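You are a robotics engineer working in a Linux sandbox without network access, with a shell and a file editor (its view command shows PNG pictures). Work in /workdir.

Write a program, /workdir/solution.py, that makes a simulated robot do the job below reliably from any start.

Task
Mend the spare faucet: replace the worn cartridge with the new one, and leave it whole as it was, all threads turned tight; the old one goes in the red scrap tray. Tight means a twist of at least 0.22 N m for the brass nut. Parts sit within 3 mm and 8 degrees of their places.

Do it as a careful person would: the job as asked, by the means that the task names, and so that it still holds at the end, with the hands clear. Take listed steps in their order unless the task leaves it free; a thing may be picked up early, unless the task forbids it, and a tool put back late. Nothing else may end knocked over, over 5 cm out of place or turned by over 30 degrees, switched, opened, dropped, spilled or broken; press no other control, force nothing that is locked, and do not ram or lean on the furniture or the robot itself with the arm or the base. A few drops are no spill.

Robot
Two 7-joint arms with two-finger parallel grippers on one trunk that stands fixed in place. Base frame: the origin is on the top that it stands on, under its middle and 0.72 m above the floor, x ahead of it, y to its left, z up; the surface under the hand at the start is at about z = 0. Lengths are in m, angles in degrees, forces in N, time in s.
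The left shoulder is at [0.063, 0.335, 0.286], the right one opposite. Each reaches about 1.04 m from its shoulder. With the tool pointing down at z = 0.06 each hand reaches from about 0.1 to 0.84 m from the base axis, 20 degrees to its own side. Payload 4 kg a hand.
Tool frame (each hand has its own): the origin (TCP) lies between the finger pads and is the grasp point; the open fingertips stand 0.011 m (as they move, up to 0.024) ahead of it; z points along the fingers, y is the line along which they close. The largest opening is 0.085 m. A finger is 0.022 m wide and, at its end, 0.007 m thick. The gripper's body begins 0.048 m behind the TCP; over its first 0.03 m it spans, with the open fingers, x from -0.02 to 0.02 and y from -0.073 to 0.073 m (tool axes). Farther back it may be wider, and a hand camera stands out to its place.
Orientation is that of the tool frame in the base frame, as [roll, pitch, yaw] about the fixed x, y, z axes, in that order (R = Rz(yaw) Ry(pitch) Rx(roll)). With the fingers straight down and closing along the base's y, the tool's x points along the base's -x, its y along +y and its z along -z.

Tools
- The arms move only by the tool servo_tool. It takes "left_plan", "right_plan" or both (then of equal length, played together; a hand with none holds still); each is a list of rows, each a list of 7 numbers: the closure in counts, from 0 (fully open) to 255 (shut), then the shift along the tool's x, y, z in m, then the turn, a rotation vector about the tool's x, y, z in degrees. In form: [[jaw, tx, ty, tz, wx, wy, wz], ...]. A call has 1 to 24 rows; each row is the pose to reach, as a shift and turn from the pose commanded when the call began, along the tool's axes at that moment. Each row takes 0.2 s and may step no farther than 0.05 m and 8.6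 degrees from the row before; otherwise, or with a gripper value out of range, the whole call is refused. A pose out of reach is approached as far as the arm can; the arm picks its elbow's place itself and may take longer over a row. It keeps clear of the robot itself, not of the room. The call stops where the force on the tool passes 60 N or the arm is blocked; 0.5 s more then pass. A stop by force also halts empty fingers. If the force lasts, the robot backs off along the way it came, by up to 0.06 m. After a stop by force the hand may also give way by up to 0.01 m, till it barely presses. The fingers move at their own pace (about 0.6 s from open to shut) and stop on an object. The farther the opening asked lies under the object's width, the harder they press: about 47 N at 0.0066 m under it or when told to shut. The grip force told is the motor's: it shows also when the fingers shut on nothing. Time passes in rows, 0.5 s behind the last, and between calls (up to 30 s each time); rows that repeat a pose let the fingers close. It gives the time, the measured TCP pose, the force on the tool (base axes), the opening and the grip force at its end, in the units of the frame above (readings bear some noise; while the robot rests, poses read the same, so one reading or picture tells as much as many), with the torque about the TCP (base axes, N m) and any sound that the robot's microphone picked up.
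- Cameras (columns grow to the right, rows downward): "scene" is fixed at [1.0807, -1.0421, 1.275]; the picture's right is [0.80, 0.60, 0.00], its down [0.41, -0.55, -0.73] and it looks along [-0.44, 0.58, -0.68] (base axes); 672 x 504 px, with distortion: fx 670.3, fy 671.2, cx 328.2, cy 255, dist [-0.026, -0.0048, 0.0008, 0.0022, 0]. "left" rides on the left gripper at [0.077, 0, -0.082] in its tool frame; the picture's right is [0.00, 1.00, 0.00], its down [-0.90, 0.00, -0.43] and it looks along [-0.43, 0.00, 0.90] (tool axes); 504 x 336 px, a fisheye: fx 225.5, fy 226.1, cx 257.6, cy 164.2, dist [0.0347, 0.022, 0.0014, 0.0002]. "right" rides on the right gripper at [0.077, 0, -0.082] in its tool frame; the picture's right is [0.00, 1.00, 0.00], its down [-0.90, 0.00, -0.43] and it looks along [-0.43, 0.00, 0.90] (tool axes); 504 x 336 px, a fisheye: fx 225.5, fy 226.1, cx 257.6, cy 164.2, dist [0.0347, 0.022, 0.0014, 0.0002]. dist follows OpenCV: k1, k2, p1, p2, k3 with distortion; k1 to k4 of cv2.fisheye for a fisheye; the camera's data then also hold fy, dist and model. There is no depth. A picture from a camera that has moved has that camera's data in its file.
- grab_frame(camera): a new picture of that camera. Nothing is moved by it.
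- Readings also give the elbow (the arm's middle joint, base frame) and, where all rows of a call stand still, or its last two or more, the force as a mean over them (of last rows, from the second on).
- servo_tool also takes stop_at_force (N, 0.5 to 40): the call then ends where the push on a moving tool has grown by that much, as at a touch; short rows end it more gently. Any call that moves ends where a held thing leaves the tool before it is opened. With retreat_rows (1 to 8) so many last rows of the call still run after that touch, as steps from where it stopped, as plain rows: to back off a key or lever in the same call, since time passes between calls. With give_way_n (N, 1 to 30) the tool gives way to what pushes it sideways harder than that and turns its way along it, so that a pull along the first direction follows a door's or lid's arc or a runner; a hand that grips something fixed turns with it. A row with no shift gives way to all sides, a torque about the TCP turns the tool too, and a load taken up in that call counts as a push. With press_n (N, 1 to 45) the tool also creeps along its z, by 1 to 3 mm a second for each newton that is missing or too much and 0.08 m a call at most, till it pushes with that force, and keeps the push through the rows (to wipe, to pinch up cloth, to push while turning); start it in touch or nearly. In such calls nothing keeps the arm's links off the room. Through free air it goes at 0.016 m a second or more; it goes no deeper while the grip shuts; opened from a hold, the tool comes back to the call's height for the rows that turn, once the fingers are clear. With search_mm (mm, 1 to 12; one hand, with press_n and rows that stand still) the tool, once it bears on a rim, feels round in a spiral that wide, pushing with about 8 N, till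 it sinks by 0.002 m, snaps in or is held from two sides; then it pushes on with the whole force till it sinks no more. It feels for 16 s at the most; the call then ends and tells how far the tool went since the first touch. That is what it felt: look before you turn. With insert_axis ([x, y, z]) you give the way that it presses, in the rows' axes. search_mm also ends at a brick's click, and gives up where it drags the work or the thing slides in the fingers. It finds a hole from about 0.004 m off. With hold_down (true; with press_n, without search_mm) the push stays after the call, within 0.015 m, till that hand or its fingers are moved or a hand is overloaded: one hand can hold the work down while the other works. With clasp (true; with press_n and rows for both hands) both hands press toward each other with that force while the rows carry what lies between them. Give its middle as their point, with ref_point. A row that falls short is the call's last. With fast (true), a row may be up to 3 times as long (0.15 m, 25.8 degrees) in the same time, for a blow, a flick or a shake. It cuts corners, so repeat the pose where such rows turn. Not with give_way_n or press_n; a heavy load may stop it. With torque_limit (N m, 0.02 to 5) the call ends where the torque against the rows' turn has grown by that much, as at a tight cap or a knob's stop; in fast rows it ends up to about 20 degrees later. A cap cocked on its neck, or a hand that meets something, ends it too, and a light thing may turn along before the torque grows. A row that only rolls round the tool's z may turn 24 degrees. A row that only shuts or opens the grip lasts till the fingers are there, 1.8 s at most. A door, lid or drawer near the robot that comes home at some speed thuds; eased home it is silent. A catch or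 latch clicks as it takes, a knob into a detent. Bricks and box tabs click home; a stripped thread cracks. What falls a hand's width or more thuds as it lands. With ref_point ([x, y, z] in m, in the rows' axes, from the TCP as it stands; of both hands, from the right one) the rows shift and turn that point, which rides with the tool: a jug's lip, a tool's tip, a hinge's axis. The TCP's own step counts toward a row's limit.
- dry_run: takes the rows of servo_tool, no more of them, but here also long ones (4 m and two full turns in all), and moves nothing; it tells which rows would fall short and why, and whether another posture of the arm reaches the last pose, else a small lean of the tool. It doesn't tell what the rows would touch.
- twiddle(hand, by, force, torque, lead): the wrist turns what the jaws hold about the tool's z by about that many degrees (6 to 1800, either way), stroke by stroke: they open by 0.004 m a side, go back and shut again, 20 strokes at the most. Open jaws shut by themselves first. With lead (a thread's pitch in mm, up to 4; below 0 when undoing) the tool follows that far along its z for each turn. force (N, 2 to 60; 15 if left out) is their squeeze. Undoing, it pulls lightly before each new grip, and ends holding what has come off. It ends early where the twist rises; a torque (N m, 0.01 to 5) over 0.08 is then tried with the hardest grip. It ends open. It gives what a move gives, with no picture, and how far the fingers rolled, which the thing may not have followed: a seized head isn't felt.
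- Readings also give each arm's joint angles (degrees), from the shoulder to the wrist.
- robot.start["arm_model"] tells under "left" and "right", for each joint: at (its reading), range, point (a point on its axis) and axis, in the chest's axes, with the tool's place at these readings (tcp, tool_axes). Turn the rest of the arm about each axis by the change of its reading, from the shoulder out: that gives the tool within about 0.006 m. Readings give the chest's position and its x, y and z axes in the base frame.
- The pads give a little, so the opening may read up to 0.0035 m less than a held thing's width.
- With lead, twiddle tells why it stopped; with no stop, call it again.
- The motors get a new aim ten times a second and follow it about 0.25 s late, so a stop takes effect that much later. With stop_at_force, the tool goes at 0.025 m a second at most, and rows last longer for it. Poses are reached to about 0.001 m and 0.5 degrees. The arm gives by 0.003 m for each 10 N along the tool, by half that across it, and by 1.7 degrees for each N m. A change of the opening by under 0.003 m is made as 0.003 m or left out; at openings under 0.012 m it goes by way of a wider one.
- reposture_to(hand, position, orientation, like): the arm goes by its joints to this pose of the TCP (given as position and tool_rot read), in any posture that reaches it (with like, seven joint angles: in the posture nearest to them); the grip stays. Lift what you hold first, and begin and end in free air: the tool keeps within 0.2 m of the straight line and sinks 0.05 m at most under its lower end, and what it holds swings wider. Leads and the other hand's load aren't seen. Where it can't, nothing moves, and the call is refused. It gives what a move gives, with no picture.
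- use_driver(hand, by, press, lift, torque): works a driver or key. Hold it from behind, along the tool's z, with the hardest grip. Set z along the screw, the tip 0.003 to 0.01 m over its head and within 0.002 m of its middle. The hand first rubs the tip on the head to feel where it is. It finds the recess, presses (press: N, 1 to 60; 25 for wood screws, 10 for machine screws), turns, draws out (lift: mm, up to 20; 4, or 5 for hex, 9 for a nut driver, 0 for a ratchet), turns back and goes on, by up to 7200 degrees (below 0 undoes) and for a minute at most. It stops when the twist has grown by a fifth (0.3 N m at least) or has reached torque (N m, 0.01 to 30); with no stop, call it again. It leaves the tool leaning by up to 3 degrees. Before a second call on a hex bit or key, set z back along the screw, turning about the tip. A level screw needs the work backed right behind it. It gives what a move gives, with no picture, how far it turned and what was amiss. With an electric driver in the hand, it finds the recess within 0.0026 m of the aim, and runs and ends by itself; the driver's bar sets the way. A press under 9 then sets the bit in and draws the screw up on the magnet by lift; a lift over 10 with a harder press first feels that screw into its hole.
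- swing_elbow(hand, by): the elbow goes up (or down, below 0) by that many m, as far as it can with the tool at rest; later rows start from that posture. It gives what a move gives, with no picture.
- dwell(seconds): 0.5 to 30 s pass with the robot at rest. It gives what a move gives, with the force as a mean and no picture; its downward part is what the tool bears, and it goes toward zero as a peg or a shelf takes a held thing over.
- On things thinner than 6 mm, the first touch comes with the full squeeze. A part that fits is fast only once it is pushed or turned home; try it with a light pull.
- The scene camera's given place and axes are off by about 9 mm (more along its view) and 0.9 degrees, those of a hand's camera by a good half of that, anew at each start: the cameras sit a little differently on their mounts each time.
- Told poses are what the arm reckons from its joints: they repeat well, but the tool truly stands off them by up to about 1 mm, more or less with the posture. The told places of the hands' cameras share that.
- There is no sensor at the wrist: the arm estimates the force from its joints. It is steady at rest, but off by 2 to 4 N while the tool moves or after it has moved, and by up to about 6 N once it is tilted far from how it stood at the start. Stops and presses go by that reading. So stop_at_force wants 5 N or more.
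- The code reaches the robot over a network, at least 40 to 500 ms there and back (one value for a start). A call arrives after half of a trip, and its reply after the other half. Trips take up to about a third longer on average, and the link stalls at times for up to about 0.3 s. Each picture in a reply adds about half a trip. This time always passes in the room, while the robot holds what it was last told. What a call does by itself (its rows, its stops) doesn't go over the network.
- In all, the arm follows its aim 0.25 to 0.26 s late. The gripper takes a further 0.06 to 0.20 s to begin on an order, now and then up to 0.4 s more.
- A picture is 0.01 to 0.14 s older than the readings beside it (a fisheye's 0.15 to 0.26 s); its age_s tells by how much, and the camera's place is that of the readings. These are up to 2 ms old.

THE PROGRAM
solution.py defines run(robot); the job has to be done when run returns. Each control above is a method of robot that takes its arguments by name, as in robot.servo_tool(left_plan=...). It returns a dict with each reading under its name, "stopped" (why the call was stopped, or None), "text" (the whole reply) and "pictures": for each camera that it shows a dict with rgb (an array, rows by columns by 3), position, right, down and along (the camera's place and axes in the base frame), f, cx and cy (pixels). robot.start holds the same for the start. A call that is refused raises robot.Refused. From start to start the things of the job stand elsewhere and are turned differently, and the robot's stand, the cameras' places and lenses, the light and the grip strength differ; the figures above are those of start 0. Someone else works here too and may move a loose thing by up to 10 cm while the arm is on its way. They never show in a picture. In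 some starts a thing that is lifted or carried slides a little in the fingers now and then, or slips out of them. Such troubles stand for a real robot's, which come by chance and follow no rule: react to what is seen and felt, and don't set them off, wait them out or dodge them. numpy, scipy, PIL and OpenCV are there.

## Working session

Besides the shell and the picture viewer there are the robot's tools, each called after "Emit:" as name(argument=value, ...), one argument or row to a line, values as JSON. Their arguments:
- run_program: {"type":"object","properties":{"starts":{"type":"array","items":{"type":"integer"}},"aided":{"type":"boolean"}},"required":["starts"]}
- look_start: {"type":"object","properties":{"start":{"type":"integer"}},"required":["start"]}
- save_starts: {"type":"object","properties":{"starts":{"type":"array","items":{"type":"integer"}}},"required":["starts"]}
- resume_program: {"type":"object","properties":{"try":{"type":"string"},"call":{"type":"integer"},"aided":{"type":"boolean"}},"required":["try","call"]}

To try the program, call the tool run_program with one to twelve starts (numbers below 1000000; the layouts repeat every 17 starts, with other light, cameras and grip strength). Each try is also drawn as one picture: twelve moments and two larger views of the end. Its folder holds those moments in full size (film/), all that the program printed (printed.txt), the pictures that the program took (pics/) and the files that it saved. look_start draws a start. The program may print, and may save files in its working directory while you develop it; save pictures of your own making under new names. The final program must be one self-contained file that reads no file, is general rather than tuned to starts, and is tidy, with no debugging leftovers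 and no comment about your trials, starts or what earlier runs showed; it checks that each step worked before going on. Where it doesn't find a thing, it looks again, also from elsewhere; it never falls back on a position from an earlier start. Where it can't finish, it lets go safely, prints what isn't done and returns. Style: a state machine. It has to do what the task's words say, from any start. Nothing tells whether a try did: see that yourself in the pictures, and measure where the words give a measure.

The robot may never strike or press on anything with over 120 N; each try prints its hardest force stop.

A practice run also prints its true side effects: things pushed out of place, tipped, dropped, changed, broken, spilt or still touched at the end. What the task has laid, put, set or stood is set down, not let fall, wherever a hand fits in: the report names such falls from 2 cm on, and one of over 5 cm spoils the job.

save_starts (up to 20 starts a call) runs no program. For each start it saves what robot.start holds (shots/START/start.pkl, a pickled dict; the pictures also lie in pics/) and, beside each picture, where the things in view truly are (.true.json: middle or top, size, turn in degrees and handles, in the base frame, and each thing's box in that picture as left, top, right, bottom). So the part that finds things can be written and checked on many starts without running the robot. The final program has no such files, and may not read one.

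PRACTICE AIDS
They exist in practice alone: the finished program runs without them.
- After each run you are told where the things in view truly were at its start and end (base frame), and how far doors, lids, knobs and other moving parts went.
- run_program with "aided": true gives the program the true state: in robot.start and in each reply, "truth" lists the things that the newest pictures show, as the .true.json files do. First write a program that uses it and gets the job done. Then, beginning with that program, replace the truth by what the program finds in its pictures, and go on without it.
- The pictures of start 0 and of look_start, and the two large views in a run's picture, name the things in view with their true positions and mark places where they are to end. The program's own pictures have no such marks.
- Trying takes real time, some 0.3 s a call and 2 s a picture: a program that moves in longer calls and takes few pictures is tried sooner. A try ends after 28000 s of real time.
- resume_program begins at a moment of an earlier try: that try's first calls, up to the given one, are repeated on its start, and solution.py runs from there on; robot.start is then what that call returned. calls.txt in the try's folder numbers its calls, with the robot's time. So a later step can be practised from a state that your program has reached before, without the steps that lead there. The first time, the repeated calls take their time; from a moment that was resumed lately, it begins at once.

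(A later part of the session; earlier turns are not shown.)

View /tmp/sc0.png

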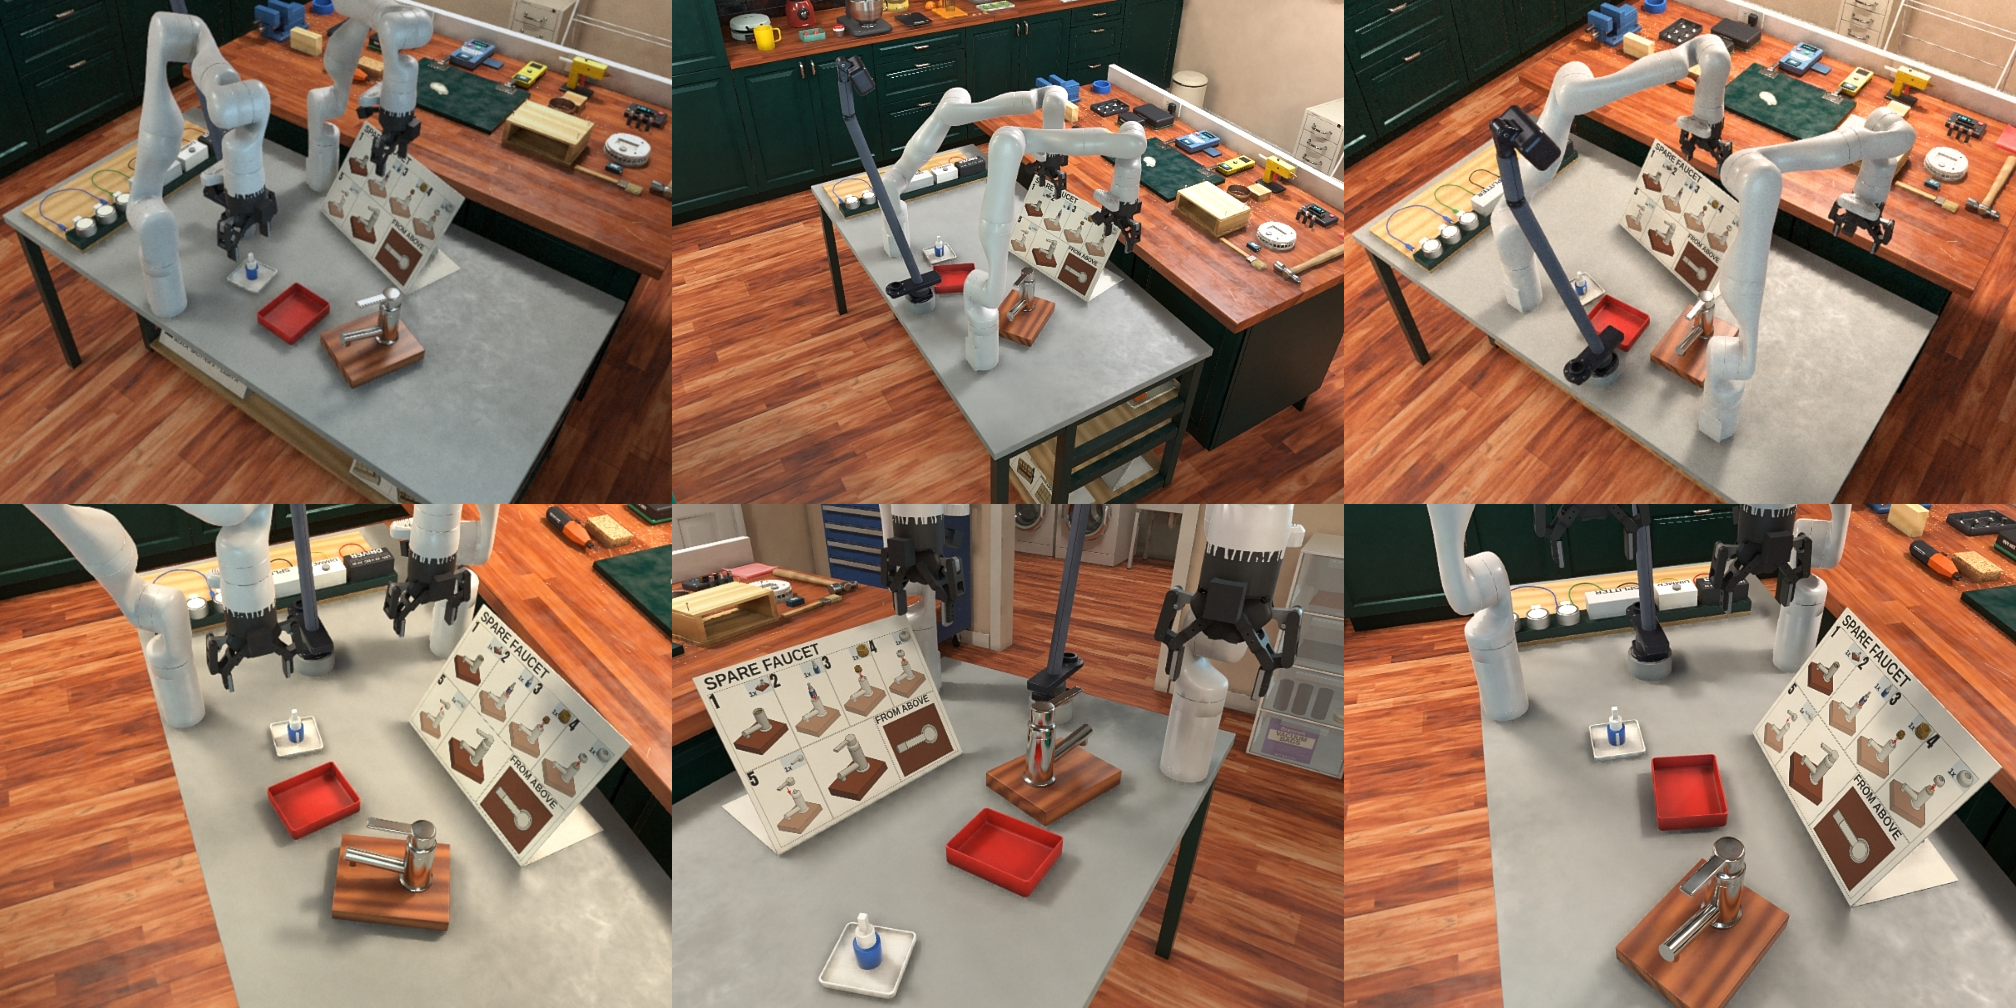

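View /tmp/sc1.png

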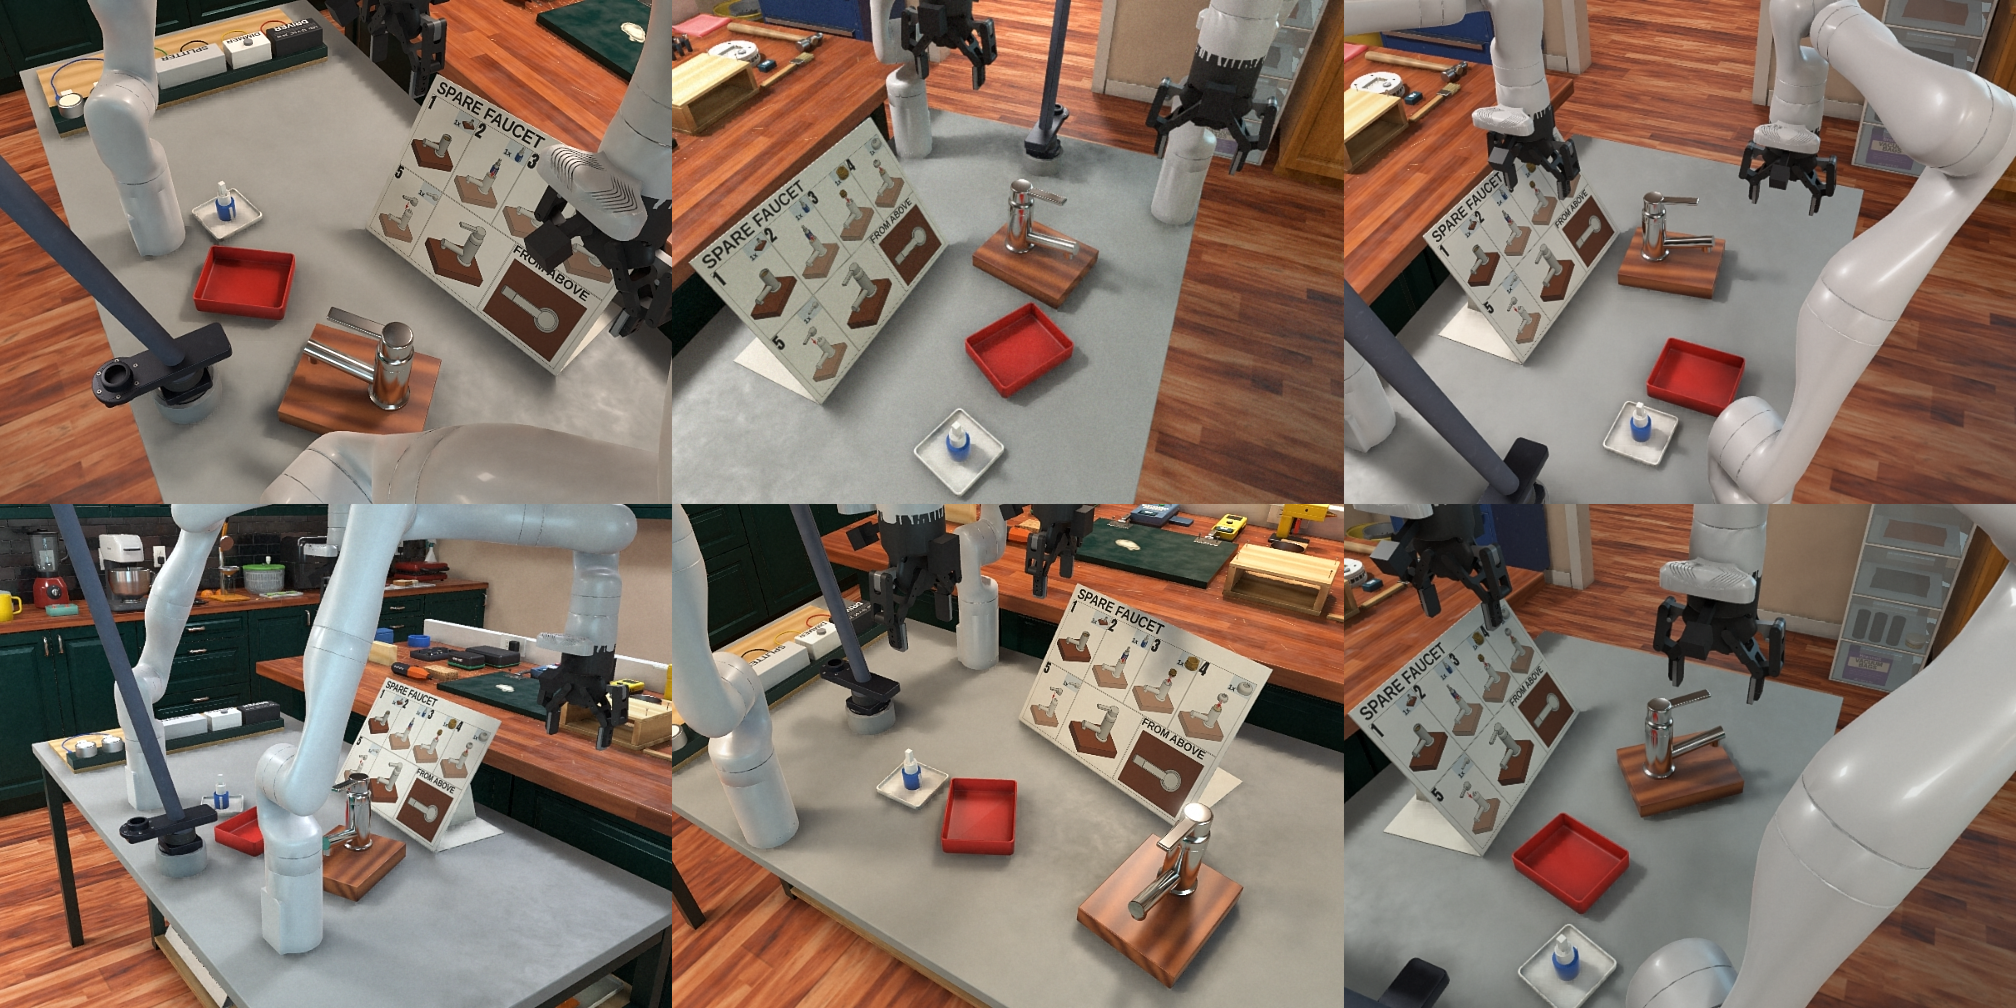

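View /tmp/sc2.png

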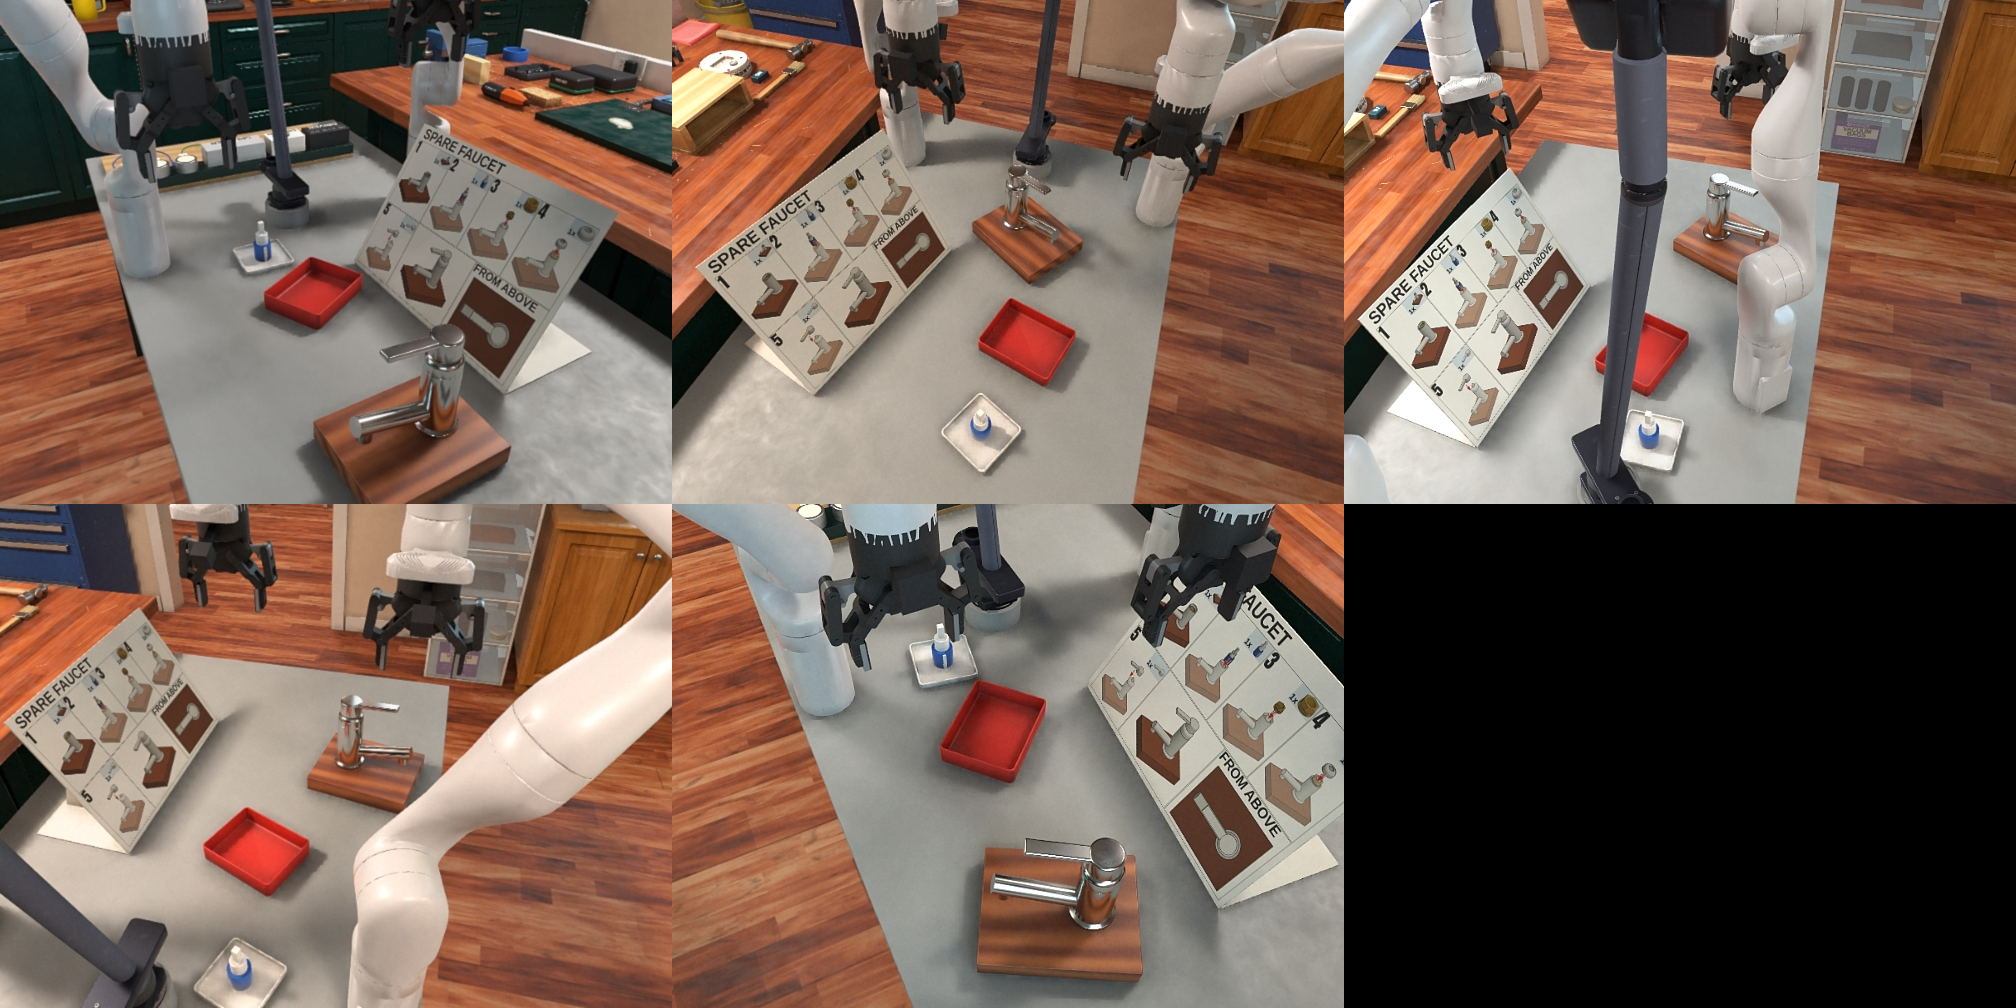

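```bash
mkdir -p /workdir/dev; cd /workdir; cat > dev/base.py <<'EOF'
import numpy as np, cv2, pickle, json
from scipy.spatial.transform import Rotation as Rot

def rpy2R(r): return Rot.from_euler('xyz', r, degrees=True).as_matrix()
def R2rpy(R): return Rot.from_matrix(R).as_euler('xyz', degrees=True)
def Rz(a): return Rot.from_euler('z', a, degrees=True).as_matrix()
def down(yaw): return Rz(yaw) @ np.diag([-1., 1., -1.])
CAM_P = np.array([0.077, 0, -0.082])
CAM_R = np.array([[0,1,0],[-0.9035,0,-0.4286],[-0.4286,0,0.9035]]).T

class Bot:
    def __init__(s, robot):
        s.r = robot; s.last = dict(robot.start); s.jaw = {'left':0,'right':0}; s.n=0
        s.truth={}
        s.upd(robot.start)
    def upd(s, rep):
        s.last.update(rep)
        for t in rep.get('truth',[]) if isinstance(rep.get('truth',[]),list) else rep['truth'].get('things',[]):
            s.truth[t['name']]=t
        return rep
    def pose(s, h): return np.array(s.last[h+'_position']), rpy2R(s.last[h+'_tool_rot'])
    def rows(s, h, p, R, jaw, step=0.045, ang=8.):
        p0,R0 = s.pose(h)
        d = R0.T@(np.array(p)-p0); w = Rot.from_matrix(R0.T@R).as_rotvec(degrees=True)
        n = max(1,int(np.ceil(max(np.linalg.norm(d)/step, np.linalg.norm(w)/ang))))
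        return [[jaw,*(d*k/n),*(w*k/n)] for k in range(1,n+1)]
    def move(s, h, p, R, jaw=None, step=0.045, ang=8., **kw):
        if jaw is not None: s.jaw[h]=jaw
        for _ in range(6):
            rows = s.rows(h,p,R,s.jaw[h],step,ang)
            rep = s.upd(s.r.servo_tool(**{h+'_plan':[[float(x) for x in r] for r in rows[:24]]}, **kw))
            if rep['stopped']: print('STOP', rep['stopped'])
            if len(rows)<=24 or rep['stopped']: break
        return rep
    def plan(s,h,rows,**kw):
        s.jaw[h]=rows[-1][0]
        return s.upd(s.r.servo_tool(**{h+'_plan':[[float(x) for x in r] for r in rows]}, **kw))
    def grab(s, cam, name=None):
        rep = s.upd(s.r.grab_frame(camera=cam))
        pic = rep['pictures'][cam]
        if name:
            pickle.dump(pic,open(name+'.pkl','wb'))
        return pic
    def show(s,h,tag=''):
        L=s.last
        print(tag, 't',L['time_s'],'p',L[h+'_position'],'r',L[h+'_tool_rot'],'F',L[h+'_wrist_force'],'M',L[h+'_moment'],'w',L[h+'_grip_width'],'gf',L[h+'_finger_force'],'q',L[h+'_joint angles'],'stop',L['stopped'])

def cam_pose(eye, target, up=(0,0,1)):
    z = np.array(target,float)-eye; z/=np.linalg.norm(z)
    x = np.cross(z, up); x/=np.linalg.norm(x)
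    y = np.cross(z,x)
    Rc = np.c_[x,y,z]
    R = Rc@CAM_R.T
    U,_,V=np.linalg.svd(R); R=U@V
    return np.array(eye)-R@CAM_P, R
EOF
cat dev/base.py > solution.py; cat >> solution.py <<'EOF'
def run(robot):
    b=Bot(robot)
    print(robot.start.get('truth'))
    T=b.truth
    h='right'
    c=np.array(T['new cartridge']['centre'])
    f=np.array(T['chrome dome']['centre'])
    rep=b.move(h,[0.37,-0.2,0.3],down(0))
    print(rep['text']); print(rep.keys(), rep['pictures'].keys())
    # leaflet
    lf=T['faucet leaflet']; lc=np.array(lf['centre']); Rl=Rz(lf['yaw'])
    b.move('left',[0.45,0.35,0.45],down(0))
    for dx in (-0.1,0.0,0.1):
        tgt=lc+Rl@np.array([dx,-0.02,0.02])
        eye=tgt+Rl@np.array([0,-0.15,0.15])
        p,R=cam_pose(eye,tgt,up=(0,0,-1))
        print(p,R2rpy(R))
        b.move(h,p,R); b.show(h); b.grab(h,f'leaf{dx}')
    b.move(h,[0.37,-0.2,0.3],down(0))
    b.move(h,c+[0.0,0,0.1],down(0)); b.show(h); b.grab(h,'cart1')
    b.move(h,c+[0.0,0,0.1],down(60)); b.show(h); b.grab(h,'cart2')
    b.move(h,c+[0.0,0,0.1],down(-60)); b.show(h); b.grab(h,'cart3')
    b.move(h,c+[0.0,0,0.3],down(0))
    b.move(h,f+[0,0,0.15],down(0)); b.show(h); b.grab(h,'f1')
    b.move(h,f+[0,0,0.08],down(0)); b.show(h); b.grab(h,'f2')
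    b.move(h,f+[-0.08,0,0.05],down(0)); b.show(h); b.grab(h,'f3')
    b.move(h,f+[-0.08,0,0.15],down(0))
EOF
```

```text
(no output)
```

Emit:
run_program(
  starts=[0],
  aided=true,
)

```text
start 0: the program ran to its end; ended at 31 s after 23 calls; force stops 0; side effects: none; picture: runs/002_start0/film.png
truly, at the start (base frame, m): spare faucet body middle [0.559, -0.135, 0.066], turned -25.0 degrees; new cartridge middle [0.165, -0.122, 0.045], turned 6.0 degrees; chrome dome middle [0.576, -0.098, 0.143], turned -25.0 degrees; chrome handle middle [0.561, -0.13, 0.173], turned -25.0 degrees; fct scrap top [0.343, -0.167, 0.004], turned 87.0 degrees; faucet leaflet middle [0.364, 0.235, 0.133], turned -20.0 degrees; red scrap tray middle [0.343, -0.167, 0.018], turned 87.0 degrees
truly, at the end (base frame, m): spare faucet body middle [0.559, -0.135, 0.066], turned -25.0 degrees; new cartridge middle [0.165, -0.122, 0.045], turned 6.0 degrees; chrome dome middle [0.576, -0.098, 0.143], turned -25.0 degrees; chrome handle middle [0.561, -0.13, 0.173], turned -25.0 degrees; fct scrap top [0.343, -0.167, 0.004], turned 87.0 degrees; red scrap tray middle [0.343, -0.167, 0.018], turned 87.0 degrees; faucet leaflet middle [0.364, 0.235, 0.133], turned -20.0 degrees; white spares tray middle [0.164, -0.123, 0.006], turned 6.0 degrees
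ow: [0.078, -0.084, 0.627]
right joints allow a turn about the tool's z of: [40.0, -360.0]
chest position: [0.0, 0.0, 0.2858]
chest axes: [[1.0, 0.0, 0.0], [0.0, 1.0, 0.0], [0.0, 0.0, 1.0]]
dict_keys(['stopped', 'text', 'time_s', 'left_position', 'left_tool_rot', 'left_wrist_force', 'left_moment', 'left_grip_width', 'left_finger_force', 'left_joint angles', 'left_elbow', 'right_position', 'right_tool_rot', 'right_wrist_force', 'right_moment', 'right_grip_width', 'right_finger_force', 'right_joint angles', 'right_elbow', "right joints allow a turn about the tool's z of", 'chest position', 'chest axes', 'truth', 'pictures']) dict_keys([])
[0.24611144 0.20348428 0.25161842] [ 180.           19.62139336 -110.        ]
 t 7.4 p [0.2467, 0.203, 0.2512] r [-179.9, 19.4, -110.1] F [-1.0, -0.4, -1.3] M [-0.04, -0.13, -0.13] w 0.0851 gf 0.1 q [-70.1, -43.1, -103.5, 87.7, -55.0, 67.6, -138.2] stop None
[0.3400807  0.16928226 0.25161842] [ 180.           19.62139336 -110.        ]
 t 9.4 p [0.3396, 0.1703, 0.2521] r [179.8, 19.7, -109.8] F [0.5, 1.0, -2.1] M [-0.16, 0.09, -0.03] w 0.0851 gf 0.1 q [-84.2, -42.4, -106.9, 85.9, -56.6, 69.5, -126.9] stop None
[0.43404996 0.13508025 0.25161842] [ 180.           19.62139336 -110.        ]
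 t 10.7 p [0.4332, 0.1352, 0.2514] r [179.7, 19.6, -110.0] F [-0.5, 2.3, 0.2] M [-0.46, -0.11, -0.01] w 0.0851 gf 0.1 q [-99.6, -44.2, -110.6, 79.9, -58.4, 73.6, -118.8] stop None
 t 16.5 p [0.1648, -0.124, 0.1436] r [-179.7, 0.5, -179.9] F [-0.9, -0.7, -2.3] M [-0.13, -0.12, 0.04] w 0.0851 gf 0.1 q [-54.6, -45.9, -75.2, 135.8, -48.1, 67.7, -171.8] stop None
 t 18.8 p [0.1658, -0.1211, 0.1458] r [179.5, 0.0, -119.9] F [0.8, -0.1, -2.3] M [-0.11, 0.1, -0.03] w 0.0851 gf 0.2 q [-53.4, -32.9, -85.0, 135.2, -41.2, 56.2, -124.4] stop None
 t 21.3 p [0.1648, -0.1215, 0.145] r [180.0, -0.2, 176.0] F [1.1, 1.2, -1.4] M [-0.22, 0.13, -0.04] w 0.0851 gf 0.0 q [-55.4, -45.8, -75.4, 135.3, -48.2, 68.6, -175.8] stop None
 t 26.3 p [0.5747, -0.095, 0.2928] r [-180.0, -0.1, -179.7] F [-0.7, 1.1, 0.4] M [-0.22, -0.14, 0.01] w 0.0851 gf 0.1 q [-130.2, -53.4, -98.6, 55.4, -54.9, 104.0, -172.5] stop None
 t 28.2 p [0.5765, -0.0994, 0.2229] r [-180.0, -0.1, -179.7] F [-1.3, 0.1, 0.0] M [-0.2, -0.25, -0.12] w 0.0851 gf 0.0 q [-127.8, -57.8, -98.9, 65.0, -57.3, 96.2, -167.7] stop None
 t 29.3 p [0.4961, -0.0975, 0.1935] r [179.8, 0.2, 179.8] F [-0.9, 1.1, -0.3] M [-0.2, -0.19, -0.02] w 0.0851 gf 0.0 q [-114.7, -55.4, -95.7, 85.4, -55.2, 87.8, -162.6] stop None
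```

```bash
cd /workdir; ls -R runs/002_start0; cat runs/002_start0/calls.txt; head -c 3000 runs/002_start0/printed.txt; cat > dev/mont.py <<'EOF'
import sys, pickle, numpy as np, cv2
from PIL import Image
def load(f):
    if f.endswith('.pkl'): return pickle.load(open(f,'rb'))['rgb']
    return np.array(Image.open(f).convert('RGB'))
out=sys.argv[1]; cols=int(sys.argv[2]); sc=float(sys.argv[3]); fs=sys.argv[4:]
crop=None
if ',' in fs[0]: crop=[int(x) for x in fs[0].split(',')]; fs=fs[1:]
ims=[]
for f in fs:
    im=load(f)
    if crop: im=im[crop[1]:crop[3],crop[0]:crop[2]]
    im=cv2.resize(im,None,fx=sc,fy=sc,interpolation=cv2.INTER_CUBIC)
    cv2.putText(im,'/'.join(f.split('/')[-3:])[-38:],(3,12),0,0.42,(255,255,0),1)
    ims.append(im)
H=max(i.shape[0] for i in ims); W=max(i.shape[1] for i in ims)
ims=[cv2.copyMakeBorder(i,0,H-i.shape[0],0,W-i.shape[1],0) for i in ims]
while len(ims)%cols: ims.append(np.zeros_like(ims[0]))
Image.fromarray(np.vstack([np.hstack(ims[i:i+cols]) for i in range(0,len(ims),cols)])).save(out)
EOF
cd runs/002_start0; python3 ../../dev/mont.py /tmp/m.png 2 2 leaf*.pkl
```

```text
runs/002_start0:
calls.txt
cart1.pkl
cart2.pkl
cart3.pkl
f1.pkl
f2.pkl
f3.pkl
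film
film.png
leaf-0.1.pkl
leaf0.0.pkl
leaf0.1.pkl
pics
printed.txt
solution.py

runs/002_start0/film:
00_0s.png
01_0s.png
02_7s.png
03_7s.png
04_14s.png
05_14s.png
06_21s.png
07_21s.png
08_26s.png
09_26s.png
10_31s.png
11_31s.png

runs/002_start0/pics:
000_left.json
000_left.png
000_right.json
000_right.png
000_scene.json
000_scene.png
005_right.json
005_right.png
007_right.json
007_right.png
009_right.json
009_right.png
013_right.json
013_right.png
015_right.json
015_right.png
018_right.json
018_right.png
022_right.json
022_right.png
024_right.json
024_right.png
026_right.json
026_right.png
1 1.5 s servo_tool
2 4.0 s servo_tool
3 7.4 s servo_tool
4 7.4 s grab_frame
5 9.4 s servo_tool
6 9.5 s grab_frame
7 10.7 s servo_tool
8 10.8 s grab_frame
9 14.1 s servo_tool
10 16.5 s servo_tool
11 16.6 s grab_frame
12 18.8 s servo_tool
13 18.9 s grab_frame
14 21.3 s servo_tool
15 21.4 s grab_frame
16 23.0 s servo_tool
17 26.3 s servo_tool
18 26.4 s grab_frame
19 28.2 s servo_tool
20 28.2 s grab_frame
21 29.3 s servo_tool
22 29.3 s grab_frame
23 31.3 s servo_tool
[{'name': 'spare faucet body', 'centre': [0.559, -0.135, 0.066], 'size': [0.16, 0.2, 0.132], 'yaw': -25.0, 'tilt': 0, 'foot_top_z': [0.0, 0.132]}, {'name': 'new cartridge', 'centre': [0.165, -0.122, 0.045], 'size': [0.037, 0.035, 0.082], 'yaw': 6.0, 'tilt': 0, 'foot_top_z': [0.004, 0.086]}, {'name': 'chrome dome', 'centre': [0.576, -0.098, 0.143], 'size': [0.05, 0.05, 0.022], 'yaw': -25.0, 'tilt': 0, 'foot_top_z': [0.132, 0.155]}, {'name': 'chrome handle', 'centre': [0.561, -0.13, 0.173], 'size': [0.042, 0.113, 0.035], 'yaw': -25.0, 'tilt': 0, 'foot_top_z': [0.156, 0.19]}, {'name': 'fct scrap', 'top': [0.343, -0.167, 0.004], 'size': [0.144, 0.114], 'yaw': 87.0}, {'name': 'faucet leaflet', 'centre': [0.364, 0.235, 0.133], 'size':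 [0.42, 0.193, 0.265], 'yaw': -20.0, 'tilt': 0, 'foot_top_z': [0.0, 0.265]}, {'name': 'red scrap tray', 'centre': [0.343, -0.167, 0.018], 'size': [0.15, 0.12, 0.035], 'yaw': 87.0, 'tilt': 0, 'foot_top_z': [0.0, 0.035]}]
time_s: 1.5
left_position: [0.4572, 0.0504, 0.4085]
left_tool_rot: [180.0, 0.0, 180.0]
left_wrist_force: [0.1, 0.0, 0.0]
left_moment: [0.0, 0.0, 0.0]
left_grip_width: 0.0851
left_finger_force: 0.1
left_joint angles: [31.9, 24.9, -5.8, 56.1, 2.5, 99.1, 143.2]
left_elbow: [0.2128, 0.242, 0.6679]
right_position: [0.37, -0.2, 0.2996]
right_tool_rot: [-179.8, 0.0, 180.0]
right_wrist_force: [-0.3, 0.7, -1.5]
right_moment: [-0.2, 0.01, 0.04]
right_grip_width: 0.0851
right_finger_force: 0.1
right_joint angles: [-96.6, -35.0, -78.3, 101.2, -34.1, 87.4, -157.4]
right_elbow: [0.078, -0.084, 0.627]
right joints allow a turn about the tool's z of: [40.0, -360.0]
chest position: [0.0, 0.0, 0.2858]
chest axes: [[1.0, 0.0, 0.0], [0.0, 1.0, 0.0], [0.0, 0.0, 1.0]]
dict_keys(['stopped', 'text', 'time_s', 'left_position', 'left_tool_rot', 'left_wrist_force', 'left_moment', 'left_grip_width', 'left_finger_force', 'left_joint angles', 'left_elbow', 'right_position', 'right_tool_rot', 'right_wrist_force', 'right_moment', 'right_grip_width', 'right_finger_force', 'right_joint angles', 'right_elbow', "right joints allow a turn about the tool's z of", 'chest position', 'chest axes', 'truth', 'pictures']) dict_keys([])
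[0.24611144 0.20348428 0.25161842] [ 180.           19.62139336 -110.        ]
 t 7.4 p [0.2467, 0.203, 0.2512] r [-179.9, 19.4, -110.1] F [-1.0, -0.4, -1.3] M [-0.04, -0.13, -0.13] w 0.0851 gf 0.1 q [-70.1, -43.1, -103.5, 87.7, -55.0, 67.6, -138.2] stop None
[0.3400807  0.16928226 0.25161842] [ 180.           19.62139336 -110.        ]
 t 9.4 p [0.3396, 0.1703, 0.2521] r [179.8, 19.7, -109.8] F [0.5, 1.0, -2.1] M [-0.16, 0.09, -0.03] w 0.0851 gf 0.1 q [-84.2, -42.4, -106.9, 85.9, -56.6, 69.5, -126.9] stop None
[0.43404996 0.13508025 0.25161842] [ 180.           19.62139336 -110.        ]
 t 10.7 p [0.4332, 0.1352, 0.2514] r [179.7, 19.6, -110.0] F [-0.5, 2.3, 0.2] M [-0.46, -0.11, -0.01] w 0.0851 gf 0.1 q [-99.6, -44.2, -110.6, 79.9, -58.4, 73.6, -118.8] stop None
 t 16.5 p [0.1648, -0.124, 0.1436] r [-179.7, 0.5, -17
```

View /tmp/m.png

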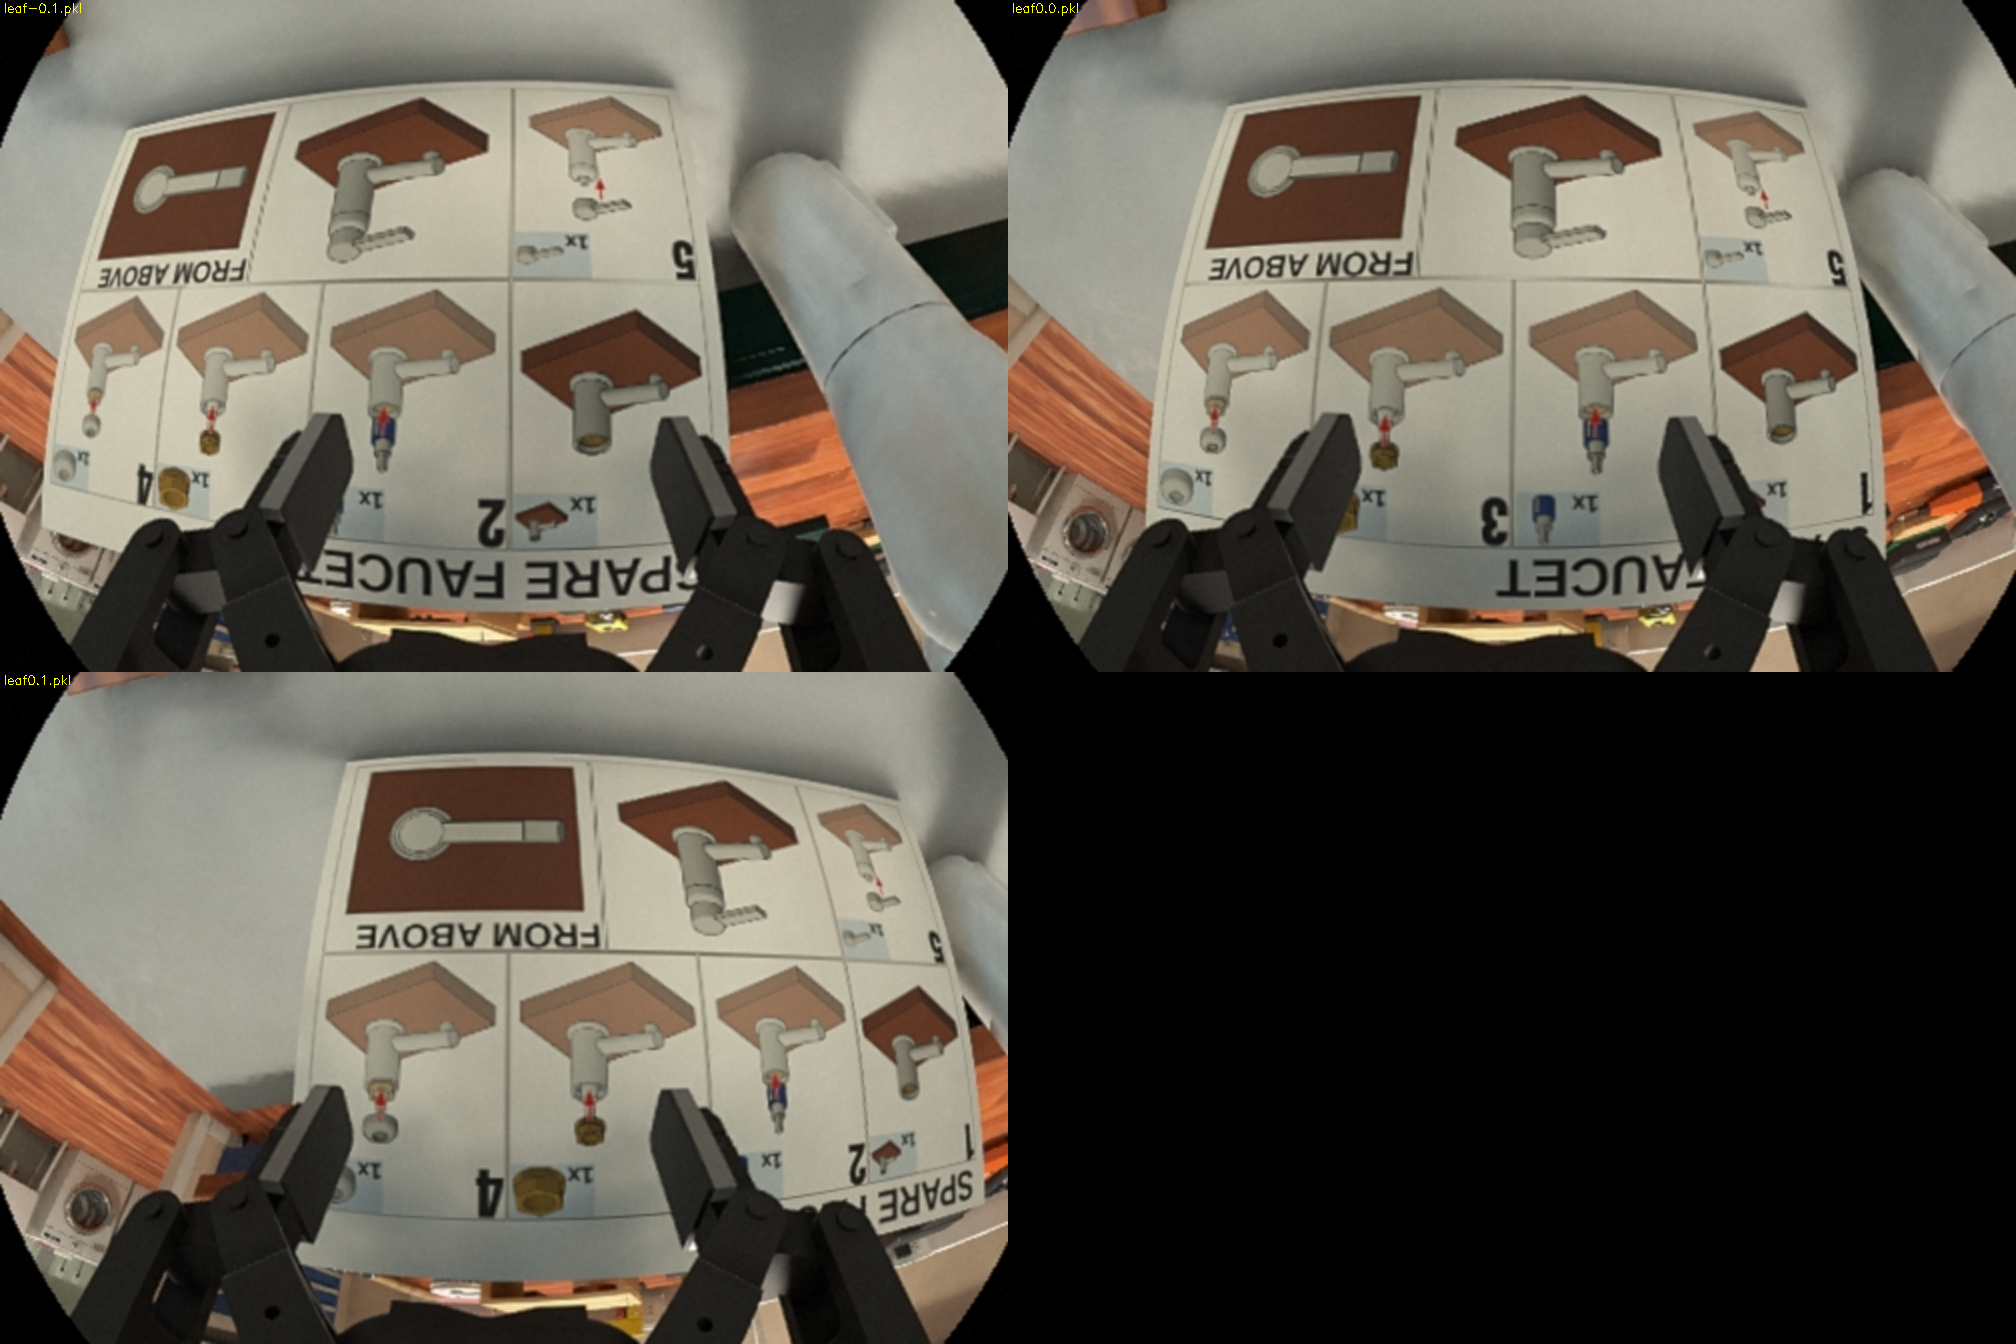

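```bash
cd /workdir/runs/002_start0; python3 ../../dev/mont.py /tmp/m.png 3 2.5 130,60,390,320 cart*.pkl f?.pkl
```

```text
(no output)
```

View /tmp/m.png

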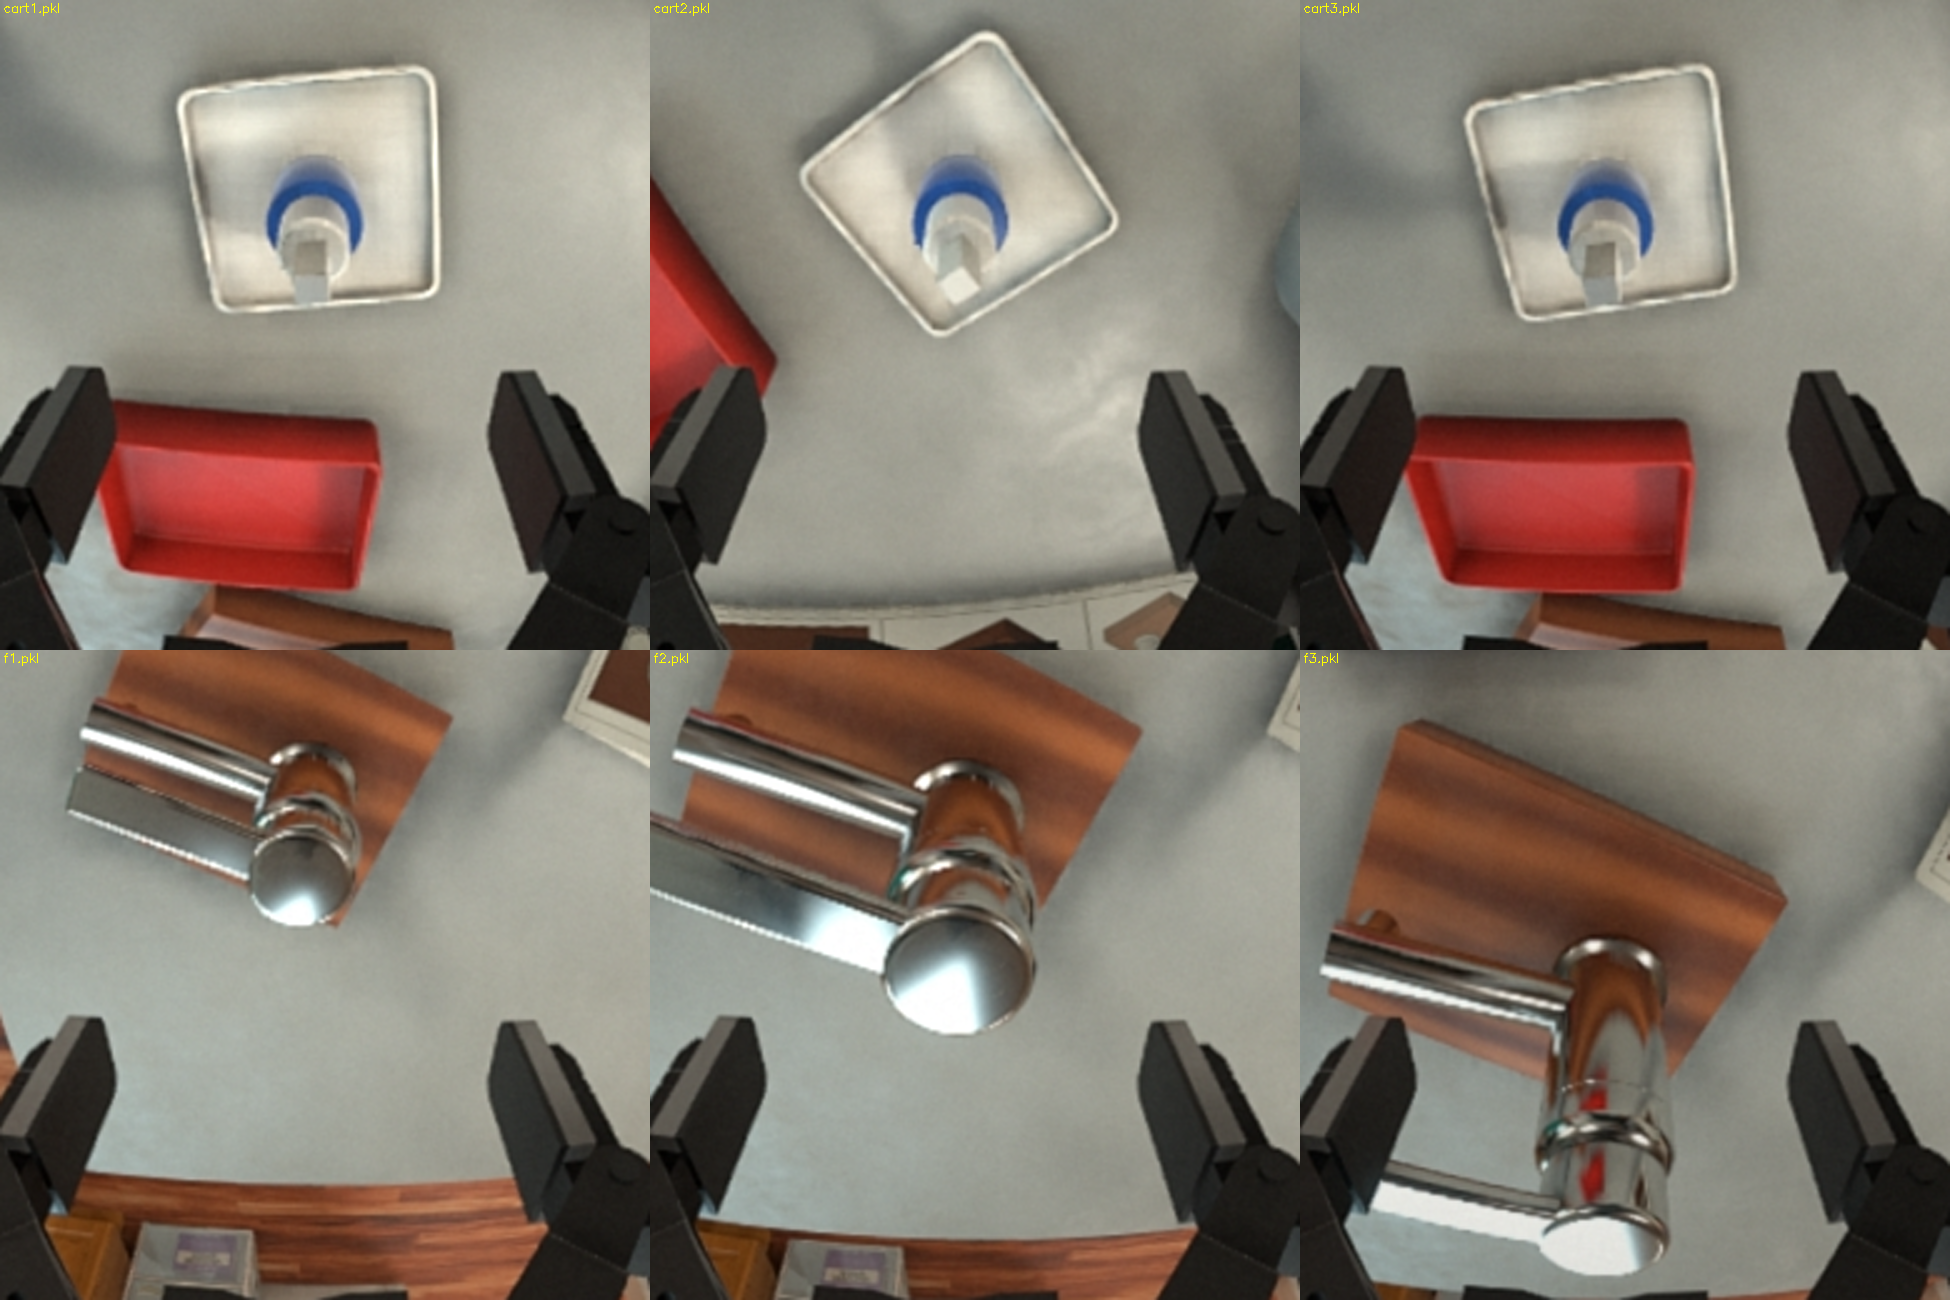

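```bash
cd /workdir; cat dev/base.py > solution.py; cat >> solution.py <<'EOF'
def run(robot):
    b=Bot(robot)
    T=b.truth
    h='right'
    f=np.array(T['chrome dome']['centre']); f[2]=0
    yaw=T['chrome dome']['yaw']+90
    b.move(h,f+[0,0,0.3],down(yaw)); b.show(h)
    b.move(h,f+[0,0,0.22],down(yaw),step=0.02); b.show(h); b.grab(h,'a1')
    b.move(h,f+[0,0,0.177],down(yaw),step=0.01); b.show(h); b.grab(h,'a2')
    b.plan(h,[[255,0,0,0,0,0,0]]*3); b.show(h,'grip'); b.grab(h,'a3')
    for i in range(10):
        rep=b.plan(h,[[255,0,0,-0.002,0,0,0]]); b.show(h,'pull')
        b.grab('scene'); print(T['spare faucet body'],T['chrome handle'])
    print(rep['text'])
    b.plan(h,[[255,0,0,-0.01*k,0,0,0] for k in range(1,6)]); b.show(h,'pull'); b.grab(h,'a4'); b.grab('scene','s4')
    print(T)
EOF
```

```text
(no output)
```

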